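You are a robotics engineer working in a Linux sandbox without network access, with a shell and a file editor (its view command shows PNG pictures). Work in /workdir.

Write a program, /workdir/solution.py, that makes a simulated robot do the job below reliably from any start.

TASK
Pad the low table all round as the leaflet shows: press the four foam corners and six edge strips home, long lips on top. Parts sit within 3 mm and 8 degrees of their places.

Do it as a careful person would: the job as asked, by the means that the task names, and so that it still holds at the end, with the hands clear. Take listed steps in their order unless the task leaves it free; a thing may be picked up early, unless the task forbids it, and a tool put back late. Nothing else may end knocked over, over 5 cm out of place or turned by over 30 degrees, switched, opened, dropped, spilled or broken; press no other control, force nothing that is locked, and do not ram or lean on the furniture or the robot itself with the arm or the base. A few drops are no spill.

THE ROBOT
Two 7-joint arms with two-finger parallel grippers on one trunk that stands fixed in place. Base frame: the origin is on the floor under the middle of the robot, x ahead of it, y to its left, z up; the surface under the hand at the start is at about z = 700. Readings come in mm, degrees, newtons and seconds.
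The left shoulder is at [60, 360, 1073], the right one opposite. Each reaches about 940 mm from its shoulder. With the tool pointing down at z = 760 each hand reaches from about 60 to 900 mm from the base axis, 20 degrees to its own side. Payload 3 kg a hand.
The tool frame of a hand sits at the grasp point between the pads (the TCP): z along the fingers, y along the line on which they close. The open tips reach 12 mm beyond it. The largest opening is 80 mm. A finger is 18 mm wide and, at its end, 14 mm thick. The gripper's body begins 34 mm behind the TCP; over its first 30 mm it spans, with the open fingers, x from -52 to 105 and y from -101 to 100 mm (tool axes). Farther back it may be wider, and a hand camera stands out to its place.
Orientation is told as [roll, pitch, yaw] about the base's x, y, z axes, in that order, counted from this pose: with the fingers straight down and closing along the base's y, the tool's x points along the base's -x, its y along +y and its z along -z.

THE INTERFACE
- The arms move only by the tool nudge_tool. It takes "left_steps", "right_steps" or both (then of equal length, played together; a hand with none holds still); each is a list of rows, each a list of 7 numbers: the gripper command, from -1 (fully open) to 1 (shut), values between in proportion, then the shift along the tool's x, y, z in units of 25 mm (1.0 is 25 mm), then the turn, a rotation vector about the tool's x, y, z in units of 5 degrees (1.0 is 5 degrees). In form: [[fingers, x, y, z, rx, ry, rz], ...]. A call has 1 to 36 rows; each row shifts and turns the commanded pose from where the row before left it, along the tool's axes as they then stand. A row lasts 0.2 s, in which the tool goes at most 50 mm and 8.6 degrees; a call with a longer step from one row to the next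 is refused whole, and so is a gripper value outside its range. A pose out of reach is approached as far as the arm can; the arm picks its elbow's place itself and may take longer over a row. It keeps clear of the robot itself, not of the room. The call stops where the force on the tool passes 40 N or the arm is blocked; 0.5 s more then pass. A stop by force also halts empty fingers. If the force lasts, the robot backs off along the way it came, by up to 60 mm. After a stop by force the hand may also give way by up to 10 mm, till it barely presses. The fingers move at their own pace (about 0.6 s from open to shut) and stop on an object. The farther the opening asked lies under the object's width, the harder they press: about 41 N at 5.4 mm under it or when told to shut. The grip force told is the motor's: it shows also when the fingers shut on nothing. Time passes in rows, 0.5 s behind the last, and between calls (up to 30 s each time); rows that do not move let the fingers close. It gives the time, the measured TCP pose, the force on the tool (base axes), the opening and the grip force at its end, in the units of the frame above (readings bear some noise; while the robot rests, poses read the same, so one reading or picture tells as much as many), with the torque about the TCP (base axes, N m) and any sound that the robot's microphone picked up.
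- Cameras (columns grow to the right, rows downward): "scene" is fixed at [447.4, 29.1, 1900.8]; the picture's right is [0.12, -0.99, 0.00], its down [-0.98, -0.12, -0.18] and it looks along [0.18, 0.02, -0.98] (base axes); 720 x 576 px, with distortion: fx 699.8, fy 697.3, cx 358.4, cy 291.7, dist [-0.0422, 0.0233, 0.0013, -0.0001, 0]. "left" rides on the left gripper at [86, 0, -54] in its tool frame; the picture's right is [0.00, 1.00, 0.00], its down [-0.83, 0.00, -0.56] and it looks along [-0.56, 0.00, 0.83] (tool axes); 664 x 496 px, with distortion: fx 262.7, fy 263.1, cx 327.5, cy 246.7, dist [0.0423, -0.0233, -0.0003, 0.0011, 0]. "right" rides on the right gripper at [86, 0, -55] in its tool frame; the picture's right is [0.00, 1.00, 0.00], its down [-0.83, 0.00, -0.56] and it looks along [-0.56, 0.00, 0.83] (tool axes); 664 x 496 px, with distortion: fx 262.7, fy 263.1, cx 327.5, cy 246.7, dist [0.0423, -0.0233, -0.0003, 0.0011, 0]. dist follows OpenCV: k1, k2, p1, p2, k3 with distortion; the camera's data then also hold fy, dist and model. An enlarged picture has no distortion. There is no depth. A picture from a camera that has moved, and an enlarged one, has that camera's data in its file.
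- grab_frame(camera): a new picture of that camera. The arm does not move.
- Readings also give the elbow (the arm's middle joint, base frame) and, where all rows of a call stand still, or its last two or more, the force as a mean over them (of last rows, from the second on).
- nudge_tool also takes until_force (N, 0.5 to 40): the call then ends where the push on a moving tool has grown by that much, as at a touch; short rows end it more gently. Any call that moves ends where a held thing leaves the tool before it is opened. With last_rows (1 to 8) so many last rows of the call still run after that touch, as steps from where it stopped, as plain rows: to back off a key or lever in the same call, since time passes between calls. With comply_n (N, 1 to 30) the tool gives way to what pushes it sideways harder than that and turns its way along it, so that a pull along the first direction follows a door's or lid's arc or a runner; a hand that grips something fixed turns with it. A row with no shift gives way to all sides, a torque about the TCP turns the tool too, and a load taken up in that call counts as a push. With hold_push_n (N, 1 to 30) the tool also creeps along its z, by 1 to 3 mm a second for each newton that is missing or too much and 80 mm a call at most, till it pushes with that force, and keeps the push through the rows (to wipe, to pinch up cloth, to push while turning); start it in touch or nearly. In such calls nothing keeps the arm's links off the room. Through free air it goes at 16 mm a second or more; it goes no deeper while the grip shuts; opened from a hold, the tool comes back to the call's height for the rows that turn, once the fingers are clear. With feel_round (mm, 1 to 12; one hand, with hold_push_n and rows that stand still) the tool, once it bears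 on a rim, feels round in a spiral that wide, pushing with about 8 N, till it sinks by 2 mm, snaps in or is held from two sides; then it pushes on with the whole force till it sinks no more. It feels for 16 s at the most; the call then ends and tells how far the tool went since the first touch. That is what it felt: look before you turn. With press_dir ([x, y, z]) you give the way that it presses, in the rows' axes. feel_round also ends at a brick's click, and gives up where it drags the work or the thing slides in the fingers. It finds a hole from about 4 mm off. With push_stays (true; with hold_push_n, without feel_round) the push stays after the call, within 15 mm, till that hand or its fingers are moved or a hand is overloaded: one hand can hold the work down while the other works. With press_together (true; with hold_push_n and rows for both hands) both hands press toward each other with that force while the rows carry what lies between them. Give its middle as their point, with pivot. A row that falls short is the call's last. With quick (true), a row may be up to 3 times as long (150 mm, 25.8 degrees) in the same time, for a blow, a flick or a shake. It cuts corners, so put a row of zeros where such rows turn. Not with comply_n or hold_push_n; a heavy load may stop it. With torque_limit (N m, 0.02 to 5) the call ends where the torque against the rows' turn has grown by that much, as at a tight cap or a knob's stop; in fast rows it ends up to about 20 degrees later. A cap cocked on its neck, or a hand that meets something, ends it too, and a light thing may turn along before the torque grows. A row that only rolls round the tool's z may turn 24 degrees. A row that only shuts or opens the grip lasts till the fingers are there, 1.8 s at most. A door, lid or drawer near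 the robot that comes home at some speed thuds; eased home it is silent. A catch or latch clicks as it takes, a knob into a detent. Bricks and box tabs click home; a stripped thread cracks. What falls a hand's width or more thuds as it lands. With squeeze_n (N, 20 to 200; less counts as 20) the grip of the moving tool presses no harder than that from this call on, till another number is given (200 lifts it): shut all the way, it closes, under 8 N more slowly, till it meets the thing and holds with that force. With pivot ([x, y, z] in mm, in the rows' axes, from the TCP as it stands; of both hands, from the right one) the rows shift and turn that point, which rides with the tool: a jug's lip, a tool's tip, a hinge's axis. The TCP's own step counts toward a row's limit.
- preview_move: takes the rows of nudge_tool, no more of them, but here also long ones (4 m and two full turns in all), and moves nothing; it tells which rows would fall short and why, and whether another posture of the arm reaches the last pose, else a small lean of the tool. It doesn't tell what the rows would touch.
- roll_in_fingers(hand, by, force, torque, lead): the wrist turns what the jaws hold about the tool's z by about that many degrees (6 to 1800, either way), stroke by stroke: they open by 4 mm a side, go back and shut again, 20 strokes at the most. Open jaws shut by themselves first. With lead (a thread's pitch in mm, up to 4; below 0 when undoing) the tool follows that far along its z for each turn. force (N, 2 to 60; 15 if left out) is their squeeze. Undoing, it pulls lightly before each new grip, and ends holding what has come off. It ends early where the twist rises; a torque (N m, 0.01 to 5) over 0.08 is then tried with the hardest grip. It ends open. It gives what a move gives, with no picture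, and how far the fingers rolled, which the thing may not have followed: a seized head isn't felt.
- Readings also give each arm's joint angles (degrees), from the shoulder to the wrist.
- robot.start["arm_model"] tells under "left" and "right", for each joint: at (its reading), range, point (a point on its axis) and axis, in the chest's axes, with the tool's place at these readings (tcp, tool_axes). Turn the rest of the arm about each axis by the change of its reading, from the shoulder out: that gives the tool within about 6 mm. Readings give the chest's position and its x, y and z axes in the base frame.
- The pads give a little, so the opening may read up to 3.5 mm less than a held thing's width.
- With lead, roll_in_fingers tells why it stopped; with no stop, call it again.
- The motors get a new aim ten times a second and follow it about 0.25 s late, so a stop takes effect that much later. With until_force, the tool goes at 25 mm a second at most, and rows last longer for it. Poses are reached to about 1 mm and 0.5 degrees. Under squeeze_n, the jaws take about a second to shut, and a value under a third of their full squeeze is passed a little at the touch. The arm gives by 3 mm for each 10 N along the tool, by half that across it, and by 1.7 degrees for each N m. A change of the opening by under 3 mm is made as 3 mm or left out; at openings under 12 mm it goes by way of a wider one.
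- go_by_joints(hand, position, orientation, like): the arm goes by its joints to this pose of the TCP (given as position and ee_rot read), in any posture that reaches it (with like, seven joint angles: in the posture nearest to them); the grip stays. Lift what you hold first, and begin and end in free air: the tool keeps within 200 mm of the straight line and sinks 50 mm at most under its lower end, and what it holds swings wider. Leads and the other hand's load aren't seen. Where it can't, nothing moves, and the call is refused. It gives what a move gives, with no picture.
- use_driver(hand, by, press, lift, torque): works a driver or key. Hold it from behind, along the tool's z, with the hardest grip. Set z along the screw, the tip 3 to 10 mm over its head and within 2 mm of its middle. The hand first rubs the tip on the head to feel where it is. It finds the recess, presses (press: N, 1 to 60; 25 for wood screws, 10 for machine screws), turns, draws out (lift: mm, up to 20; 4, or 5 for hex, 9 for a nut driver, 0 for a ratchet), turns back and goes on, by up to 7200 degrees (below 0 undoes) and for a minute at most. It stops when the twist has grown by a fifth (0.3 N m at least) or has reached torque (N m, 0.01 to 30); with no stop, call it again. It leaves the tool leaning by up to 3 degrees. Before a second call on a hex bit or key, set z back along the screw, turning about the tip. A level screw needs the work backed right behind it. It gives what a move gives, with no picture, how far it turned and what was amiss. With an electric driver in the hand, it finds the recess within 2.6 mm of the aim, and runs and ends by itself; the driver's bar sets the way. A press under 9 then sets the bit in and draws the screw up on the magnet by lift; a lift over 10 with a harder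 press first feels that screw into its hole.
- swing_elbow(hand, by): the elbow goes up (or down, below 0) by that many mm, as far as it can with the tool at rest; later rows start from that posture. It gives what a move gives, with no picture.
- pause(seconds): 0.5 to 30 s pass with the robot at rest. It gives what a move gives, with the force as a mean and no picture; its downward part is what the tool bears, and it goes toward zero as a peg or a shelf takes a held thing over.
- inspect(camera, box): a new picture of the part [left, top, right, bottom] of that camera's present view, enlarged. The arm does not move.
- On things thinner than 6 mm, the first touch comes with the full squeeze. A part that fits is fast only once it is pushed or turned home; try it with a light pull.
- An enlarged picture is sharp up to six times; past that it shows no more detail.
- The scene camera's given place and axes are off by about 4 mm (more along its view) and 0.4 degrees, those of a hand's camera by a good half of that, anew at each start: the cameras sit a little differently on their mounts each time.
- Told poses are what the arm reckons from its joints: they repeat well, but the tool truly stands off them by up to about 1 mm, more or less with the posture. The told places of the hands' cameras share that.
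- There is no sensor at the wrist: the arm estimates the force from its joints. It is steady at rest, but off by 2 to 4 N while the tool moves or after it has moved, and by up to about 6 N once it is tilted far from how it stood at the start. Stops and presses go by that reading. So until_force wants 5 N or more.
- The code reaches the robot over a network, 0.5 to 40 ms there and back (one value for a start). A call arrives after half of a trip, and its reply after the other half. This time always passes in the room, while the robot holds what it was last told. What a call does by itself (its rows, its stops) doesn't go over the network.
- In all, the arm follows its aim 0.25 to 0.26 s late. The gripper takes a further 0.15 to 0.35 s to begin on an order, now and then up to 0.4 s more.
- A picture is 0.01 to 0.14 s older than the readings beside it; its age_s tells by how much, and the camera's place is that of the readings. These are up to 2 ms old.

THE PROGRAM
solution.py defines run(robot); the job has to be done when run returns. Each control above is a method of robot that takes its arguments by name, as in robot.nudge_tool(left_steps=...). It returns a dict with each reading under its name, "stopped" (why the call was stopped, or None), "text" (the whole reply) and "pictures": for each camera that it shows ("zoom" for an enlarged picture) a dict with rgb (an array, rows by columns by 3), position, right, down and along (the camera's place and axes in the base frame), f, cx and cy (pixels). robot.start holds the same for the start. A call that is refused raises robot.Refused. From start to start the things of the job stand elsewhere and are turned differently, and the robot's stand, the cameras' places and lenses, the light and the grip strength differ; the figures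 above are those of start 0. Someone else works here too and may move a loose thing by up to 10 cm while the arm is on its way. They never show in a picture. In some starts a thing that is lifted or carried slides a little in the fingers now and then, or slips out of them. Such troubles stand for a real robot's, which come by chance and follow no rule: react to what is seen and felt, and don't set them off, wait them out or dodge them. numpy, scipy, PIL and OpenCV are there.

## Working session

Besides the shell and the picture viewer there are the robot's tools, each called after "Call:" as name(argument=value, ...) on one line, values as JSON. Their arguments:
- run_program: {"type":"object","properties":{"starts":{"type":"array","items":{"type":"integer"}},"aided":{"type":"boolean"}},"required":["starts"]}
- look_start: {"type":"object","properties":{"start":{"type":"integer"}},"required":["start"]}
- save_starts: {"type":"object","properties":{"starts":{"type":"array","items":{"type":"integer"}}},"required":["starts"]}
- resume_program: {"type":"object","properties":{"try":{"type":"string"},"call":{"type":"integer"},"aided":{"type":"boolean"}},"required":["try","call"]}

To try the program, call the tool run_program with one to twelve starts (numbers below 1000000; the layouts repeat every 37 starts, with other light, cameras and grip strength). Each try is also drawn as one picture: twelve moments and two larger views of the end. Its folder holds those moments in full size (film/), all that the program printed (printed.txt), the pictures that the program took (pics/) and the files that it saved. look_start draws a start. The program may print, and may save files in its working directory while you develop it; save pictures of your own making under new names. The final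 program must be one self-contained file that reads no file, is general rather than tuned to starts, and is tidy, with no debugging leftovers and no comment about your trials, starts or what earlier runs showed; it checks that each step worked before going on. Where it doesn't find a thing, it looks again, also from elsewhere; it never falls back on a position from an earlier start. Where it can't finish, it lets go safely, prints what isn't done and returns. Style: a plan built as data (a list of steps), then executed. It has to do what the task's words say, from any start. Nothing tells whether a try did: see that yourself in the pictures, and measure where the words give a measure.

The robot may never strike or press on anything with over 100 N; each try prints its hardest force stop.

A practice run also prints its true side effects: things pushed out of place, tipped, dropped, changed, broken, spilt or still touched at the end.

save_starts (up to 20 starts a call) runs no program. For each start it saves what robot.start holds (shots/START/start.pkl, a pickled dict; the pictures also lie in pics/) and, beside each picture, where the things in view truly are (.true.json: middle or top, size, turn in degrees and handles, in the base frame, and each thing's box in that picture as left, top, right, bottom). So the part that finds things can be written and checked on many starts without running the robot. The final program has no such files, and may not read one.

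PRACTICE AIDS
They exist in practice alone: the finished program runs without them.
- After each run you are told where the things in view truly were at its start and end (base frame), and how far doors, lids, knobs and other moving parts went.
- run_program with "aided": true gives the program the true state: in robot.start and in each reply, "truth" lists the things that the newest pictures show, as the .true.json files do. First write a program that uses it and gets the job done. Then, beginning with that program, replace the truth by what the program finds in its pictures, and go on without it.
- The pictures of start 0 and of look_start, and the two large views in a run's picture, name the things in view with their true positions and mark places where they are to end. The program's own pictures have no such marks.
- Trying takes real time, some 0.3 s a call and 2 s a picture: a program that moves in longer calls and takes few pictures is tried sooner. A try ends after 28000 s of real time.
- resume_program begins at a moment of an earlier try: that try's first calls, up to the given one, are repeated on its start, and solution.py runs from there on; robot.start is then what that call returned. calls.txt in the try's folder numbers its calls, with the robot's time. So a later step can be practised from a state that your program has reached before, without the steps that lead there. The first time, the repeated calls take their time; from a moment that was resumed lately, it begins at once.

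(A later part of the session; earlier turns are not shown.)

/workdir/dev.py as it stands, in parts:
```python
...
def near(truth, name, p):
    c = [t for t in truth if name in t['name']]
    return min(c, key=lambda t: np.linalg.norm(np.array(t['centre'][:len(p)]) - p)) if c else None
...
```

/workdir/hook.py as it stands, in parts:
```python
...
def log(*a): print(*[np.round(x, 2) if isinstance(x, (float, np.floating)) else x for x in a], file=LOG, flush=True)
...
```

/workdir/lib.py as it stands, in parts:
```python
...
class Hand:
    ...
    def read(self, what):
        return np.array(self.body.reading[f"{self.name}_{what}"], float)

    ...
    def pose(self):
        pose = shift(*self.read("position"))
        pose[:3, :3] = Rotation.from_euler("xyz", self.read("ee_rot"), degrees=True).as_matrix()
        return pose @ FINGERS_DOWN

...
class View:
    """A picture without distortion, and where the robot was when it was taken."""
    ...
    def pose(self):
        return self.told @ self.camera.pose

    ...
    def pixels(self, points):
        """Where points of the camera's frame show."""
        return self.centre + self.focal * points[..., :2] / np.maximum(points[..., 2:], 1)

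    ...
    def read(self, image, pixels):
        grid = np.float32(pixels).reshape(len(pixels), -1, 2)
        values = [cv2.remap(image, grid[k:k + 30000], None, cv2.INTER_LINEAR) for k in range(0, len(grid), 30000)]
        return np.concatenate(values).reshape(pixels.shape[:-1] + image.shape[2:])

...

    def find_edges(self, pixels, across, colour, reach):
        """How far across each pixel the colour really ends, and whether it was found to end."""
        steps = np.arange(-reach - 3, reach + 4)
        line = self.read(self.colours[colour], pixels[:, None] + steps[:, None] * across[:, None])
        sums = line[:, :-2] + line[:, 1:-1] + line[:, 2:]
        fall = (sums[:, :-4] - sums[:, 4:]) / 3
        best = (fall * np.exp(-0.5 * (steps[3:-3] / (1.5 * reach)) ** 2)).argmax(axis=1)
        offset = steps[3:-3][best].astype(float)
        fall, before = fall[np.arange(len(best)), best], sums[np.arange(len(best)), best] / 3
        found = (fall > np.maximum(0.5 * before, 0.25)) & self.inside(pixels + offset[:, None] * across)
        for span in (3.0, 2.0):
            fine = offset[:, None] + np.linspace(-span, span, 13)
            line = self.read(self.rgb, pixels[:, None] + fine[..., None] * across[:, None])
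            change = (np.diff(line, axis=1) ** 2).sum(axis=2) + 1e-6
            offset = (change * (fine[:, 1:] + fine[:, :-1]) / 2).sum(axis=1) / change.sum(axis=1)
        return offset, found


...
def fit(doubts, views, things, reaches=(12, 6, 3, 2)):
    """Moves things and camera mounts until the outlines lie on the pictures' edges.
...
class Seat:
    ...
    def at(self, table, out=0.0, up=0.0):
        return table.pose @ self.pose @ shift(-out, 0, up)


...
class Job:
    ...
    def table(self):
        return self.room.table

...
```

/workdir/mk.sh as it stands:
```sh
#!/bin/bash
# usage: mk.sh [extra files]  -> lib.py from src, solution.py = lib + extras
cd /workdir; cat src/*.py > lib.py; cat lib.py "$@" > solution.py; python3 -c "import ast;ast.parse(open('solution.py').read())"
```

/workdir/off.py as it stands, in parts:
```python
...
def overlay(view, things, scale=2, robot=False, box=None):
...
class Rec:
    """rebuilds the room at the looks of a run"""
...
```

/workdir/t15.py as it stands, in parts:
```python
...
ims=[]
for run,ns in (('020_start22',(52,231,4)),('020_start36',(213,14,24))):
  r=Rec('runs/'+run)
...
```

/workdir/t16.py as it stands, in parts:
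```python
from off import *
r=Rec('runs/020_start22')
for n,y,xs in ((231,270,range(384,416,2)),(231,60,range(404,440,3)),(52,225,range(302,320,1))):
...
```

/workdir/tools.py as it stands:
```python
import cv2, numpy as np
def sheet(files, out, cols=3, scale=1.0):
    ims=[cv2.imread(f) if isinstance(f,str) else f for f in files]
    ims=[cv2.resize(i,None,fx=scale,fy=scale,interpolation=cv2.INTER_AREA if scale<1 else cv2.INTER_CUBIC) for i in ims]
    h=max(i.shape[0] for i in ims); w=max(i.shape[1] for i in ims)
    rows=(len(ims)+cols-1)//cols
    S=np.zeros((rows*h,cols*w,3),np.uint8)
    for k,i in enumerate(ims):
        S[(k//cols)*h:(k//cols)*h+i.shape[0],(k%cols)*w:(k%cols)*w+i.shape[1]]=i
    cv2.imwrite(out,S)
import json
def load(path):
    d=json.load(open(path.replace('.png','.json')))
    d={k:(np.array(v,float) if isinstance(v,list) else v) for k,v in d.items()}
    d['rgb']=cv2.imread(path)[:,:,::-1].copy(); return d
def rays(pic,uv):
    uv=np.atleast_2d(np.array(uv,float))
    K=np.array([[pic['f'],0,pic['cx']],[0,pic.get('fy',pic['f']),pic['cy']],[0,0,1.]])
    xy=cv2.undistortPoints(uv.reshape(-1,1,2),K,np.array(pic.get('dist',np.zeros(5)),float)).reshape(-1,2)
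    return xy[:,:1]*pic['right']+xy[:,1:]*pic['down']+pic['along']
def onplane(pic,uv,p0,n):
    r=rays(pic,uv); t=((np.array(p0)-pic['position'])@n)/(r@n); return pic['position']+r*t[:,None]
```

```bash
cd /workdir; sed -n '/#70 t/,/#119 t/p' runs/023_start22/log.txt | cut -c1-170 | grep 'fit table'; cat > t17.py <<'E'
from off import *
import lib,inspect
src=inspect.getsource(View.find_edges)
def variant(g):
    s=src.replace("line = self.read(self.rgb, pixels[:, None] + fine[..., None] * across[:, None])",f"line = self.read(self.rgb, pixels[:, None] + fine[..., None] * across[:, None]) ** {g}")
    import textwrap; ns=dict(vars(lib)); exec(textwrap.dedent(s),ns); View.find_edges=ns['find_edges']
cases=[]
for run in ('020_start22','020_start36','023_start22','023_start36','024_start22'):
    for l in open(f'runs/{run}/log.txt'):
        w=l.split()
        if len(w)>4 and w[1]=='fit' and w[3]=='None' and w[2]!='table' and w[4]=='ok': cases.append((run,int(w[0][1:]),w[2]))
R={run:Rec('runs/'+run) for run,_,_ in cases}
for g in (1,1.6,2.2):
    variant(g); E={}
    for run,n,kind in cases:
        r=R[run]; v=r.at(n); h=v.owner
        G=min([x for x in r.room.guards if x.carrier is None and x.kind==kind],key=lambda x:np.linalg.norm(x.pose[:2,3]-h.pose[:2,3]))
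        t=near(r.b.reading['truth'],'foam',G.pose[:3,3])
        sh,c=fit({G:(8,8,8,1.5,1.5,6)},[v],r.room.things)
        E.setdefault((kind,h.pose[2,3]<830,run[-2:],h.name),[]).append(np.r_[(G.pose[:3,3]-t['centre']),sh*10])
    print('gamma',g)
    for k in sorted(E): print('  ',k,len(E[k]),np.mean(E[k],0))
E
python3 t17.py
```

```text
  #84 fit table None ok 0.99 104 moved [0.5 2.  3.7 1.  3.  0.6] err [ 0.6  2.8 -2.9] dyaw 0.9 tilt 2.8/3 
  #87 fit table None ok 0.97 159 moved [-1.  -0.9  3.2 -1.3 -0.3 -0.8] err [-0.   0.4  0.3] dyaw 0.1 tilt 2.9/3 
  #91 fit table None ok 0.97 203 moved [-0.9 -1.2  2.3 -0.8 -0.3 -0.6] err [-0.6 -1.8  2.5] dyaw -0.4 tilt 3.3/3 
  #97 fit table None ok 0.98 237 moved [-0.1 -0.3  0.5 -0.1 -0.1 -0.1] err [-0.6 -2.3  3. ] dyaw -0.5 tilt 3.5/3 
  #100 fit table None ok 0.96 272 moved [ 0.1  0.1 -0.2  0.1  0.   0.1] err [-0.5 -2.   2.8] dyaw -0.4 tilt 3.4/3 
gamma 1
   ('corner', np.False_, '22', 'left') 2 [0.2 0.4 1.4 9.5]
   ('corner', np.False_, '22', 'right') 4 [ 1.2 -0.   0.7  9.6]
   ('corner', np.False_, '36', 'left') 3 [1.4 0.5 0.2 9.4]
   ('corner', np.False_, '36', 'right') 1 [ 0.  -1.1  1.5  9.7]
   ('corner', np.True_, '22', 'left') 11 [-1.4 -6.7 -1.1  5.7]
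   ('corner', np.True_, '22', 'right') 4 [1.6 0.6 0.5 9.4]
   ('corner', np.True_, '36', 'left') 3 [ 0.9 -0.2 -0.4  9.5]
   ('corner', np.True_, '36', 'right') 1 [-0.4  1.1 -0.   9.7]
   ('strip', np.False_, '22', 'right') 4 [-0.2  0.6  1.4 10. ]
   ('strip', np.False_, '36', 'left') 2 [ 0.5 -0.7  1.7  9.5]
   ('strip', np.True_, '22', 'left') 6 [ 2.6  4.5 -4.4  5.7]
   ('strip', np.True_, '22', 'right') 3 [-0.3  0.6  1.5  9.8]
   ('strip', np.True_, '36', 'left') 2 [ 0.6 -1.4  1.3  9.5]
gamma 1.6
   ('corner', np.False_, '22', 'left') 2 [-0.1  0.2  0.3  9.4]
   ('corner', np.False_, '22', 'right') 4 [ 1.4  0.1 -0.3  9.5]
   ('corner', np.False_, '36', 'left') 3 [ 1.2  0.2 -0.8  9.2]
   ('corner', np.False_, '36', 'right') 1 [-0.  -0.7  0.4  9.7]
   ('corner', np.True_, '22', 'left') 11 [-1.5 -7.  -1.5  5.8]
   ('corner', np.True_, '22', 'right') 4 [1.7 0.7 0.2 9.2]
   ('corner', np.True_, '36', 'left') 3 [ 0.7 -0.4 -0.8  9.5]
   ('corner', np.True_, '36', 'right') 1 [-0.4  1.3 -0.3  9.7]
   ('strip', np.False_, '22', 'right') 4 [-0.1  0.4  0.5  9.9]
   ('strip', np.False_, '36', 'left') 2 [ 0.6 -0.4  0.8  9.6]
   ('strip', np.True_, '22', 'left') 6 [ 2.6  4.6 -4.6  5.6]
   ('strip', np.True_, '22', 'right') 3 [-0.2  0.4  1.2  9.8]
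   ('strip', np.True_, '36', 'left') 2 [ 0.7 -1.3  1.   9.6]
gamma 2.2
   ('corner', np.False_, '22', 'left') 2 [-0.4  0.  -0.7  9.3]
   ('corner', np.False_, '22', 'right') 4 [ 1.6  0.3 -1.   9.5]
   ('corner', np.False_, '36', 'left') 3 [ 1.  -0.1 -1.7  9.3]
   ('corner', np.False_, '36', 'right') 1 [-0.  -0.3 -0.4  9.7]
   ('corner', np.True_, '22', 'left') 11 [-1.5 -7.3 -1.8  5.4]
   ('corner', np.True_, '22', 'right') 4 [ 1.8  0.8 -0.1  9.1]
   ('corner', np.True_, '36', 'left') 3 [ 0.6 -0.5 -1.1  8.9]
   ('corner', np.True_, '36', 'right') 1 [-0.4  1.6 -0.5  9.8]
   ('strip', np.False_, '22', 'right') 4 [ 0.   0.2 -0.2  9.9]
   ('strip', np.False_, '36', 'left') 2 [ 0.6 -0.2  0.   9.9]
   ('strip', np.True_, '22', 'left') 6 [ 2.7  4.7 -4.8  5.5]
   ('strip', np.True_, '22', 'right') 3 [-0.2  0.3  0.9  9.8]
   ('strip', np.True_, '36', 'left') 2 [ 0.7 -1.2  0.7  9.6]
```

```bash
cd /workdir; cat > t16.py <<'E'
from off import *
r=Rec('runs/023_start22')
for n in r.R:
    if 10<n<160:
        x=r.R[n]; t=near(x['reading']['truth'],'table',[500,0]); T=x['things'][0][1]
        print(n,x['hand'],x['reading']['left_position'],x['reading']['left_ft_force'],t and (t['centre'],t['yaw'],t['tilt'],t.get('size')),T[:3,3],np.degrees(T[:2,2]))
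print(t)
E
python3 t16.py
```

```text
12 right [468.6, 520.1, 1081.0] [1.1, -0.4, -0.4] ([547.0, 56.0, 780.0], 18.0, 3, [384.0, 243.0, 146.0]) [543.4  55.4 847.9] [-3.  -0.8]
14 left [564.9, 130.3, 959.8] [1.0, 0.2, 1.9] ([547.0, 56.0, 780.0], 18.0, 3, [384.0, 243.0, 146.0]) [543.4  55.4 847.9] [-3.  -0.8]
20 right [566.1, 132.2, 869.8] [-9.2, 1.6, 27.1] ([547.0, 56.0, 780.0], 18.0, 3, [384.0, 243.0, 146.0]) [544.3  56.  848.4] [-3.2 -0.8]
31 right [566.2, 132.2, 869.8] [-9.2, 1.5, 27.6] ([547.0, 56.0, 780.0], 18.0, 3, [384.0, 243.0, 146.0]) [544.3  56.  848.4] [-3.2 -0.8]
37 right [566.2, 132.2, 869.8] [-9.0, 1.5, 27.2] ([547.0, 56.0, 780.0], 18.0, 3, [384.0, 243.0, 146.0]) [545.9  54.2 848. ] [-2.1 -1.9]
43 right [566.2, 132.2, 869.8] [-9.1, 1.8, 27.6] ([547.0, 56.0, 780.0], 18.0, 3, [384.0, 243.0, 146.0]) [544.7  54.6 846.9] [-3.3 -1. ]
47 right [566.3, 132.1, 869.8] [-9.1, 1.7, 27.5] ([547.0, 56.0, 780.0], 18.0, 3, [384.0, 243.0, 146.0]) [544.4  54.7 845. ] [-4.  -1.1]
53 right [566.3, 132.1, 869.8] [-9.0, 1.7, 27.1] ([547.0, 56.0, 780.0], 18.0, 3, [384.0, 243.0, 146.0]) [545.   54.7 841. ] [-5.  -1.8]
70 right [566.3, 132.1, 869.8] [-8.8, 0.4, 26.9] ([547.0, 56.0, 780.0], 18.0, 3, [384.0, 243.0, 146.0]) [544.8  54.9 840.5] [-5.2 -1.8]
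72 right [566.4, 132.0, 869.8] [-8.8, 1.3, 27.0] ([547.0, 56.0, 780.0], 18.0, 3, [384.0, 243.0, 146.0]) [544.8  54.9 840.5] [-5.2 -1.8]
75 right [566.4, 132.0, 869.8] [-9.9, 1.3, 27.9] ([547.0, 56.0, 780.0], 18.0, 3, [384.0, 243.0, 146.0]) [544.8  54.9 840.5] [-5.2 -1.8]
84 right [566.4, 132.0, 869.8] [-7.9, 1.2, 26.0] ([547.0, 56.0, 780.0], 18.0, 3, [384.0, 243.0, 146.0]) [544.8  54.9 840.5] [-5.2 -1.8]
87 right [566.5, 132.0, 869.8] [-8.7, 1.6, 27.1] ([547.0, 56.0, 780.0], 18.0, 3, [384.0, 243.0, 146.0]) [544.3  56.8 844.3] [-2.1 -1.8]
91 right [566.5, 132.0, 869.8] [-8.6, 1.5, 27.0] ([547.0, 56.0, 780.0], 18.0, 3, [384.0, 243.0, 146.0]) [543.5  55.6 847.4] [-2.9 -0.7]
97 right [566.5, 132.0, 869.8] [-8.6, 1.5, 27.1] ([547.0, 56.0, 780.0], 18.0, 3, [384.0, 243.0, 146.0]) [542.9  54.1 849.6] [-3.3  0. ]
100 right [566.5, 132.0, 869.8] [-8.7, 1.6, 27.1] ([547.0, 56.0, 780.0], 18.0, 3, [384.0, 243.0, 146.0]) [542.8  53.8 850.1] [-3.5  0.1]
119 right [566.8, 132.7, 869.9] [-6.5, 3.5, 26.9] ([547.0, 57.0, 780.0], 18.0, 3, [384.0, 243.0, 146.0]) [542.9  53.9 849.9] [-3.4 -0. ]
121 right [566.8, 132.7, 869.9] [-7.0, 2.7, 27.0] ([547.0, 57.0, 780.0], 18.0, 3, [384.0, 243.0, 146.0]) [542.9  53.9 849.9] [-3.4 -0. ]
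124 right [566.9, 132.7, 869.9] [-6.7, 2.6, 26.5] ([547.0, 57.0, 780.0], 18.0, 3, [384.0, 243.0, 146.0]) [542.9  53.9 849.9] [-3.4 -0. ]
135 right [566.9, 132.6, 869.9] [-7.0, 2.7, 27.3] ([547.0, 57.0, 780.0], 18.0, 3, [384.0, 243.0, 146.0]) [542.9  53.9 849.9] [-3.4 -0. ]
139 right [566.9, 132.6, 869.9] [-6.9, 2.9, 26.8] ([547.0, 57.0, 780.0], 18.0, 3, [384.0, 243.0, 146.0]) [542.7  54.5 849.8] [-3.1 -0.5]
144 right [566.9, 132.6, 869.9] [-7.1, 2.7, 27.2] ([547.0, 57.0, 780.0], 18.0, 3, [384.0, 243.0, 146.0]) [543.6  55.3 848.9] [-3.  -0.8]
149 right [566.9, 132.6, 869.9] [-7.1, 2.7, 27.3] ([547.0, 57.0, 780.0], 18.0, 3, [384.0, 243.0, 146.0]) [543.7  55.3 848.8] [-3.  -0.8]
152 right [566.9, 132.6, 869.9] [-7.0, 2.7, 26.9] ([547.0, 57.0, 780.0], 18.0, 3, [384.0, 243.0, 146.0]) [543.7  55.3 848.8] [-3.  -0.8]
{'name': 'low table', 'centre': [547.0, 57.0, 780.0], 'size': [384.0, 243.0, 146.0], 'yaw': 18.0, 'tilt': 3, 'foot_top_z': [697.0, 864.0]}
```

```bash
cd /workdir; sed -i 's/line = self.read(self.rgb, pixels\[:, None\] + fine\[..., None\] \* across\[:, None\])/line = self.read(self.rgb, pixels[:, None] + fine[..., None] * across[:, None]) ** 1.6/' src/e_sight.py; ./mk.sh hook.py; cat > t15.py <<'E'
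from off import *
ims=[]
r=Rec('runs/023_start22'); T=r.R[20]['things'][0][1]
for n in (31,37,43,53):
    v=r.at(n); r.room.table.pose=T
    ims+=[overlay(v,r.room.things,2,True,(150,0,664,360))]
sheet(ims,'pics/a.png',2,0.9)
E
python3 t15.py
```

```text
(no output)
```

View /workdir/pics/a.png

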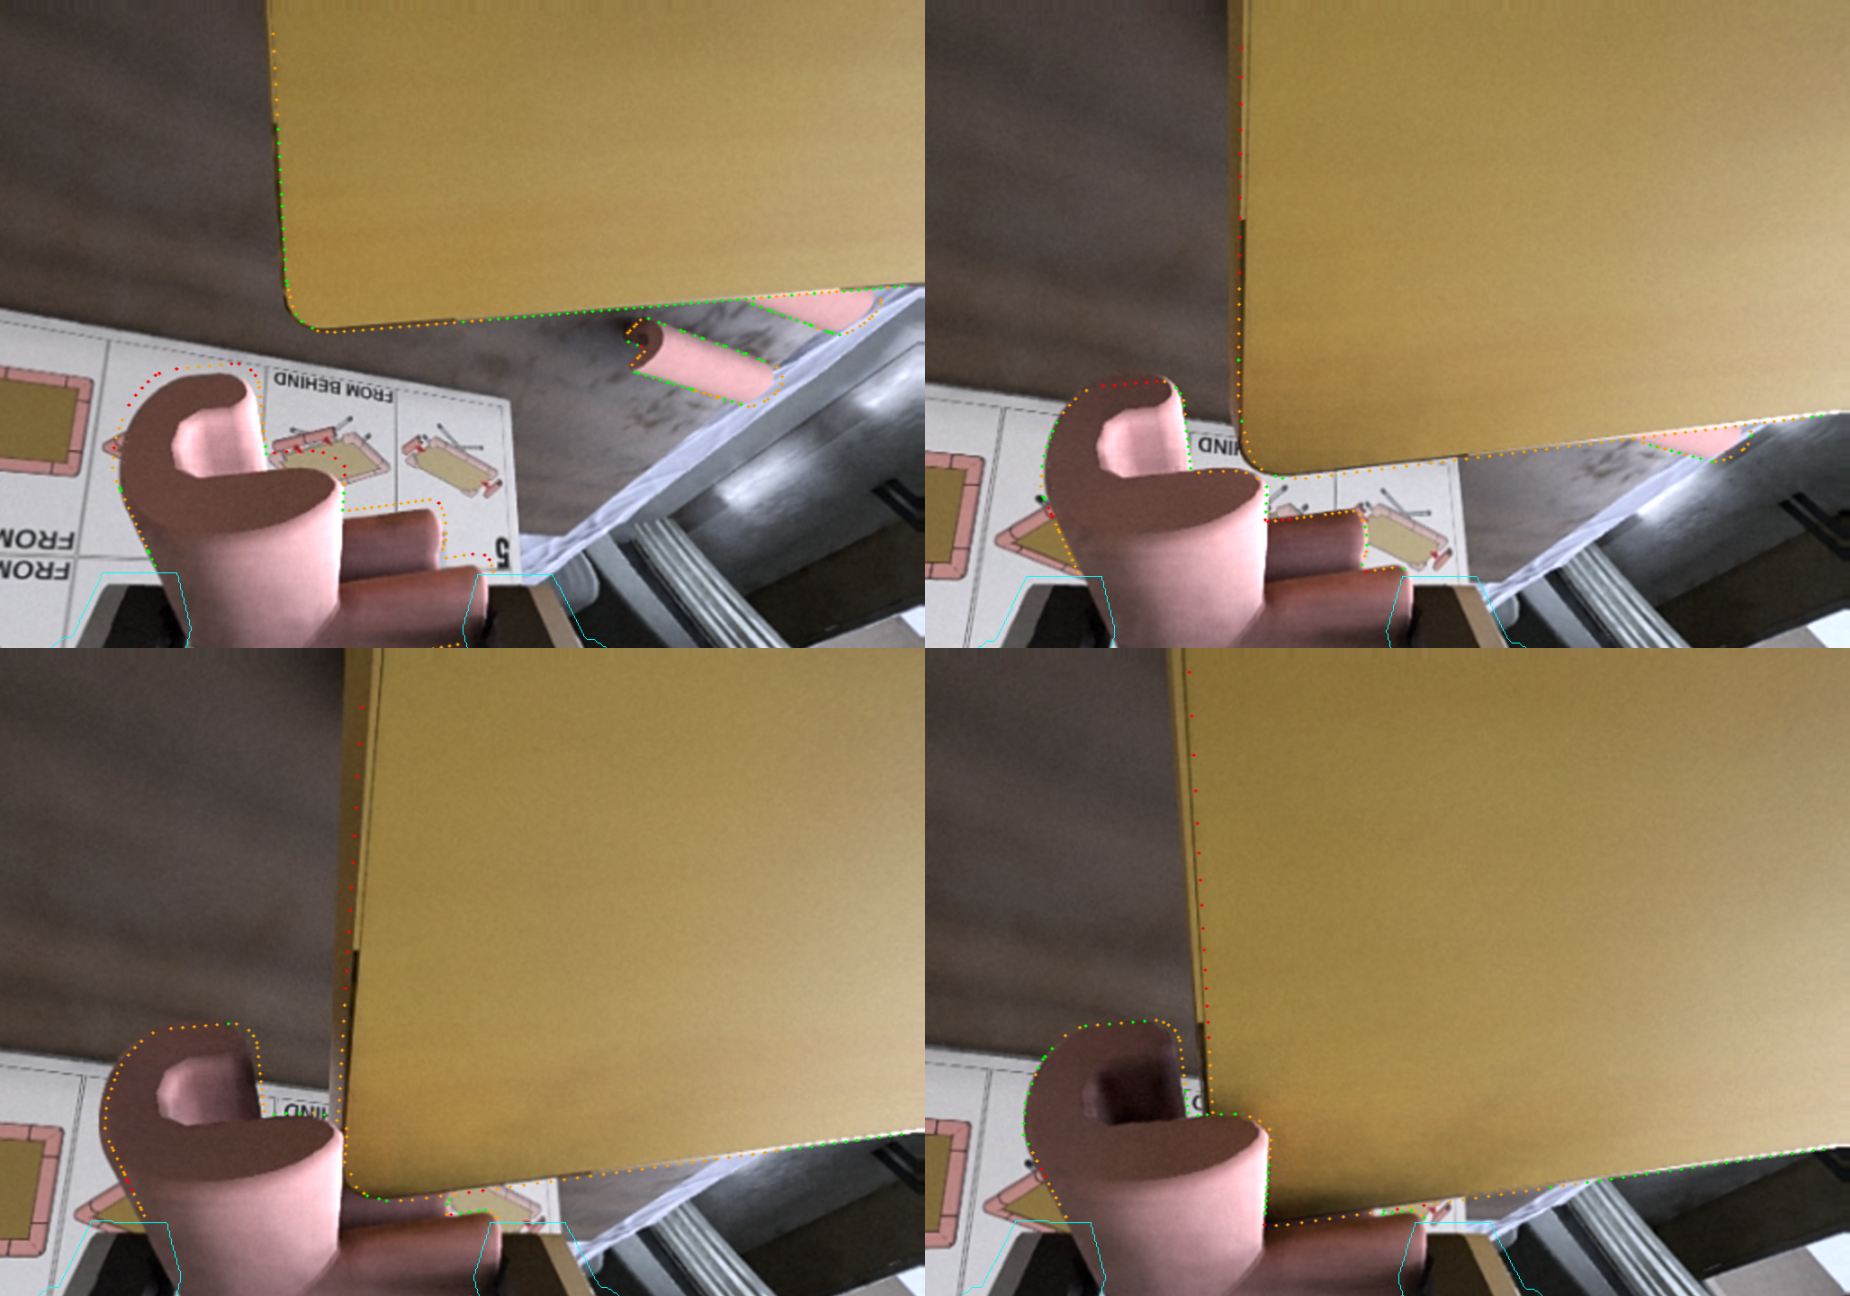

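```bash
cd /workdir; ls; wc -l src/*.py; cat mk.sh last.sh hook.py
```

```text
base.py
body.py
dev.py
hook.py
last.sh
lib.py
mk.sh
off.py
pics
res.py
restore.py
runs
shots
show.sh
solution.py
src
start0
t1.py
t10.py
t11.py
t12.py
t13.py
t14.py
t15.py
t16.py
t17.py
t2.py
t3.py
t4.py
t5.py
t6.py
t7.py
t8.py
t9.py
tools.py
x1.py
x2.py
   78 src/a_geometry.py
  137 src/b_arms.py
  108 src/c_body.py
  109 src/d_things.py
  233 src/e_sight.py
   41 src/ee_search.py
   91 src/f_routes.py
   68 src/g_grips.py
  148 src/h_choices.py
   79 src/i_room.py
  346 src/j_job.py
 1438 total
#!/bin/bash
# usage: mk.sh [extra files]  -> lib.py from src, solution.py = lib + extras
cd /workdir; cat src/*.py > lib.py; cat lib.py "$@" > solution.py; python3 -c "import ast;ast.parse(open('solution.py').read())"
#!/bin/bash
# prints the logs of the last run_program call
N=$(ls -d /workdir/runs/* | tail -1 | sed 's/.*\///;s/_.*//')
for d in /workdir/runs/${N}_*; do echo "== $(basename $d)"; cut -c1-${W:-260} $d/log.txt | tail -${1:-60}; done


# ---- dev hooks
import pickle, traceback
np.set_printoptions(precision=1, suppress=True, linewidth=220)
LOG = open('log.txt', 'w'); REC = []; JOB = []
def log(*a): print(*[np.round(x, 2) if isinstance(x, (float, np.floating)) else x for x in a], file=LOG, flush=True)
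def six(p):
    t = untwist(p); return np.r_[t[:3], np.degrees(t[3:])]
def nameof(c): return None if c is None else getattr(c, 'name', 'table')
def truth_of(b, thing):
    c = [t for t in b.reading.get('truth', []) if thing.kind in t['name'] and 'size' in t and ('foam' in t['name'] or thing.kind == 'table')]
    if not c: return ''
    p = apply(thing.place, (0, 0, -67.2) if thing.kind == 'table' else (0, 0, 0))
    t = min(c, key=lambda t: np.linalg.norm(t['centre'] - p))
    yaw = heading(thing.place[:, 1 if thing.kind != 'table' else 0])
    return f"err {(p - t['centre']) @ thing.place[:3, :3]} dyaw {(yaw - t['yaw'] + 90) % 180 - 90:.1f} tilt {np.degrees(np.arccos(thing.place[2, 2])):.1f}/{t['tilt']}"
_call = Body.call
def call(self, control, **k):
    self.n = getattr(self, 'n', 0) + 1
    r = _call(self, control, **k)
    heard = [l for l in r['text'].splitlines() if l.startswith('heard')]
    if r['stopped'] or heard: log(f'    #{self.n}', (r['stopped'] or '')[:110], heard)
    return r
Body.call = call
_look = Room.look
def look(self, hand):
    v = _look(self, hand); v.n = self.body.n
    REC.append(dict(n=v.n, hand=hand.name, reading={k: x for k, x in self.body.reading.items() if k not in ('pictures', 'text')},
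                    things=[(t.kind, t.pose, nameof(t.carrier), t.width) for t in self.things],
                    cams={h.name: (c.pose, c.cast) for h, c in self.cameras.items()}, asked={h.name: h.asked for h in self.body.hands}, home=JOB[0].home if JOB else None))
    return v
Room.look = look
_fit = fit; LAST = [None]
def fit(*a, **k):
    LAST[0] = _fit(*a, **k); return LAST[0]
_refit = Room.refit
def refit(self, thing, views, *a, **k):
    p = thing.pose; ok = _refit(self, thing, views, *a, **k)
    log(f'  #{self.body.n} fit', thing.kind, nameof(thing.carrier), 'ok' if ok else 'FAIL', f'{LAST[0][0]:.2f} {LAST[0][1]}', 'moved', six(inverse(p) @ thing.pose), truth_of(self.body, thing),
        f'open {thing.carrier.opening:.1f} {thing.carrier.read("gripper_force"):.1f}N' if isinstance(thing.carrier, Hand) else '')
    return ok
Room.refit = refit
def trace(name, after=None):
    f = getattr(Job, name)
    def g(self, *a, **k):
        if not JOB: JOB.append(self)
        if not after: log(f'#{getattr(self.body, "n", 0)} t={self.body.reading["time"]:.0f}', name, *[getattr(x, 'name', '') for x in a])
        try: r = f(self, *a, **k)
        except Trouble as e: log('  TROUBLE in', name, str(e)[:150]); raise
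        if after: log(f'  #{self.body.n}', name, *after(self, r, *a))
        return r
    setattr(Job, name, g)
for n in ('survey', 'search', 'bring_within_reach', 'put_table_back', 'pad', 'recover', 'withdraw'): trace(n)
trace('survey', lambda j, r: [six(c.pose) for c in j.room.cameras.values()] + [len(j.loose), j.table.pose[:3, 3], truth_of(j.body, j.table)])
trace('choose', lambda j, r, s: [r[0].name, r[1].pose[:3, 3], 'grip', GRIPS[s.kind].index(r[2])])
trace('hold_table', lambda j, r, w, *a: [j.holder.force, apply(inverse(j.table.pose), j.holder.pose[:3, 3])])
trace('both', lambda j, r, *a: [h.force for h in j.hands] + [truth_of(j.body, j.table)])
trace('push_home', lambda j, r, h, goal, way, free: [r, 'past', (h.pose - goal)[:3, 3] @ way, 'F', h.force @ way, h.force, 'hold', j.holder.force, 'curve', *CURVE])
trace('rest_on_top', lambda j, r, h, goal: ['dz', (h.pose - goal)[:3, 3] @ j.table.pose[:3, 2], h.force - r])
CURVE = []; _push = Job.push_home
def push_home(self, hand, goal, way, free):
    CURVE.clear(); go = hand.go
    def g(*a, **k):
        r = go(*a, **k); CURVE.append(f'{(hand.pose - goal)[:3, 3] @ way:.0f}:{(free - hand.force) @ way:.0f}'); return r
    hand.go = g
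    try: return _push(self, hand, goal, way, free)
    finally: del hand.go
Job.push_home = push_home
_run = run
def run(robot):
    try: _run(robot)
    except Exception: log(traceback.format_exc()); raise
    finally: pickle.dump(REC, open('rec.pkl', 'wb'))
```

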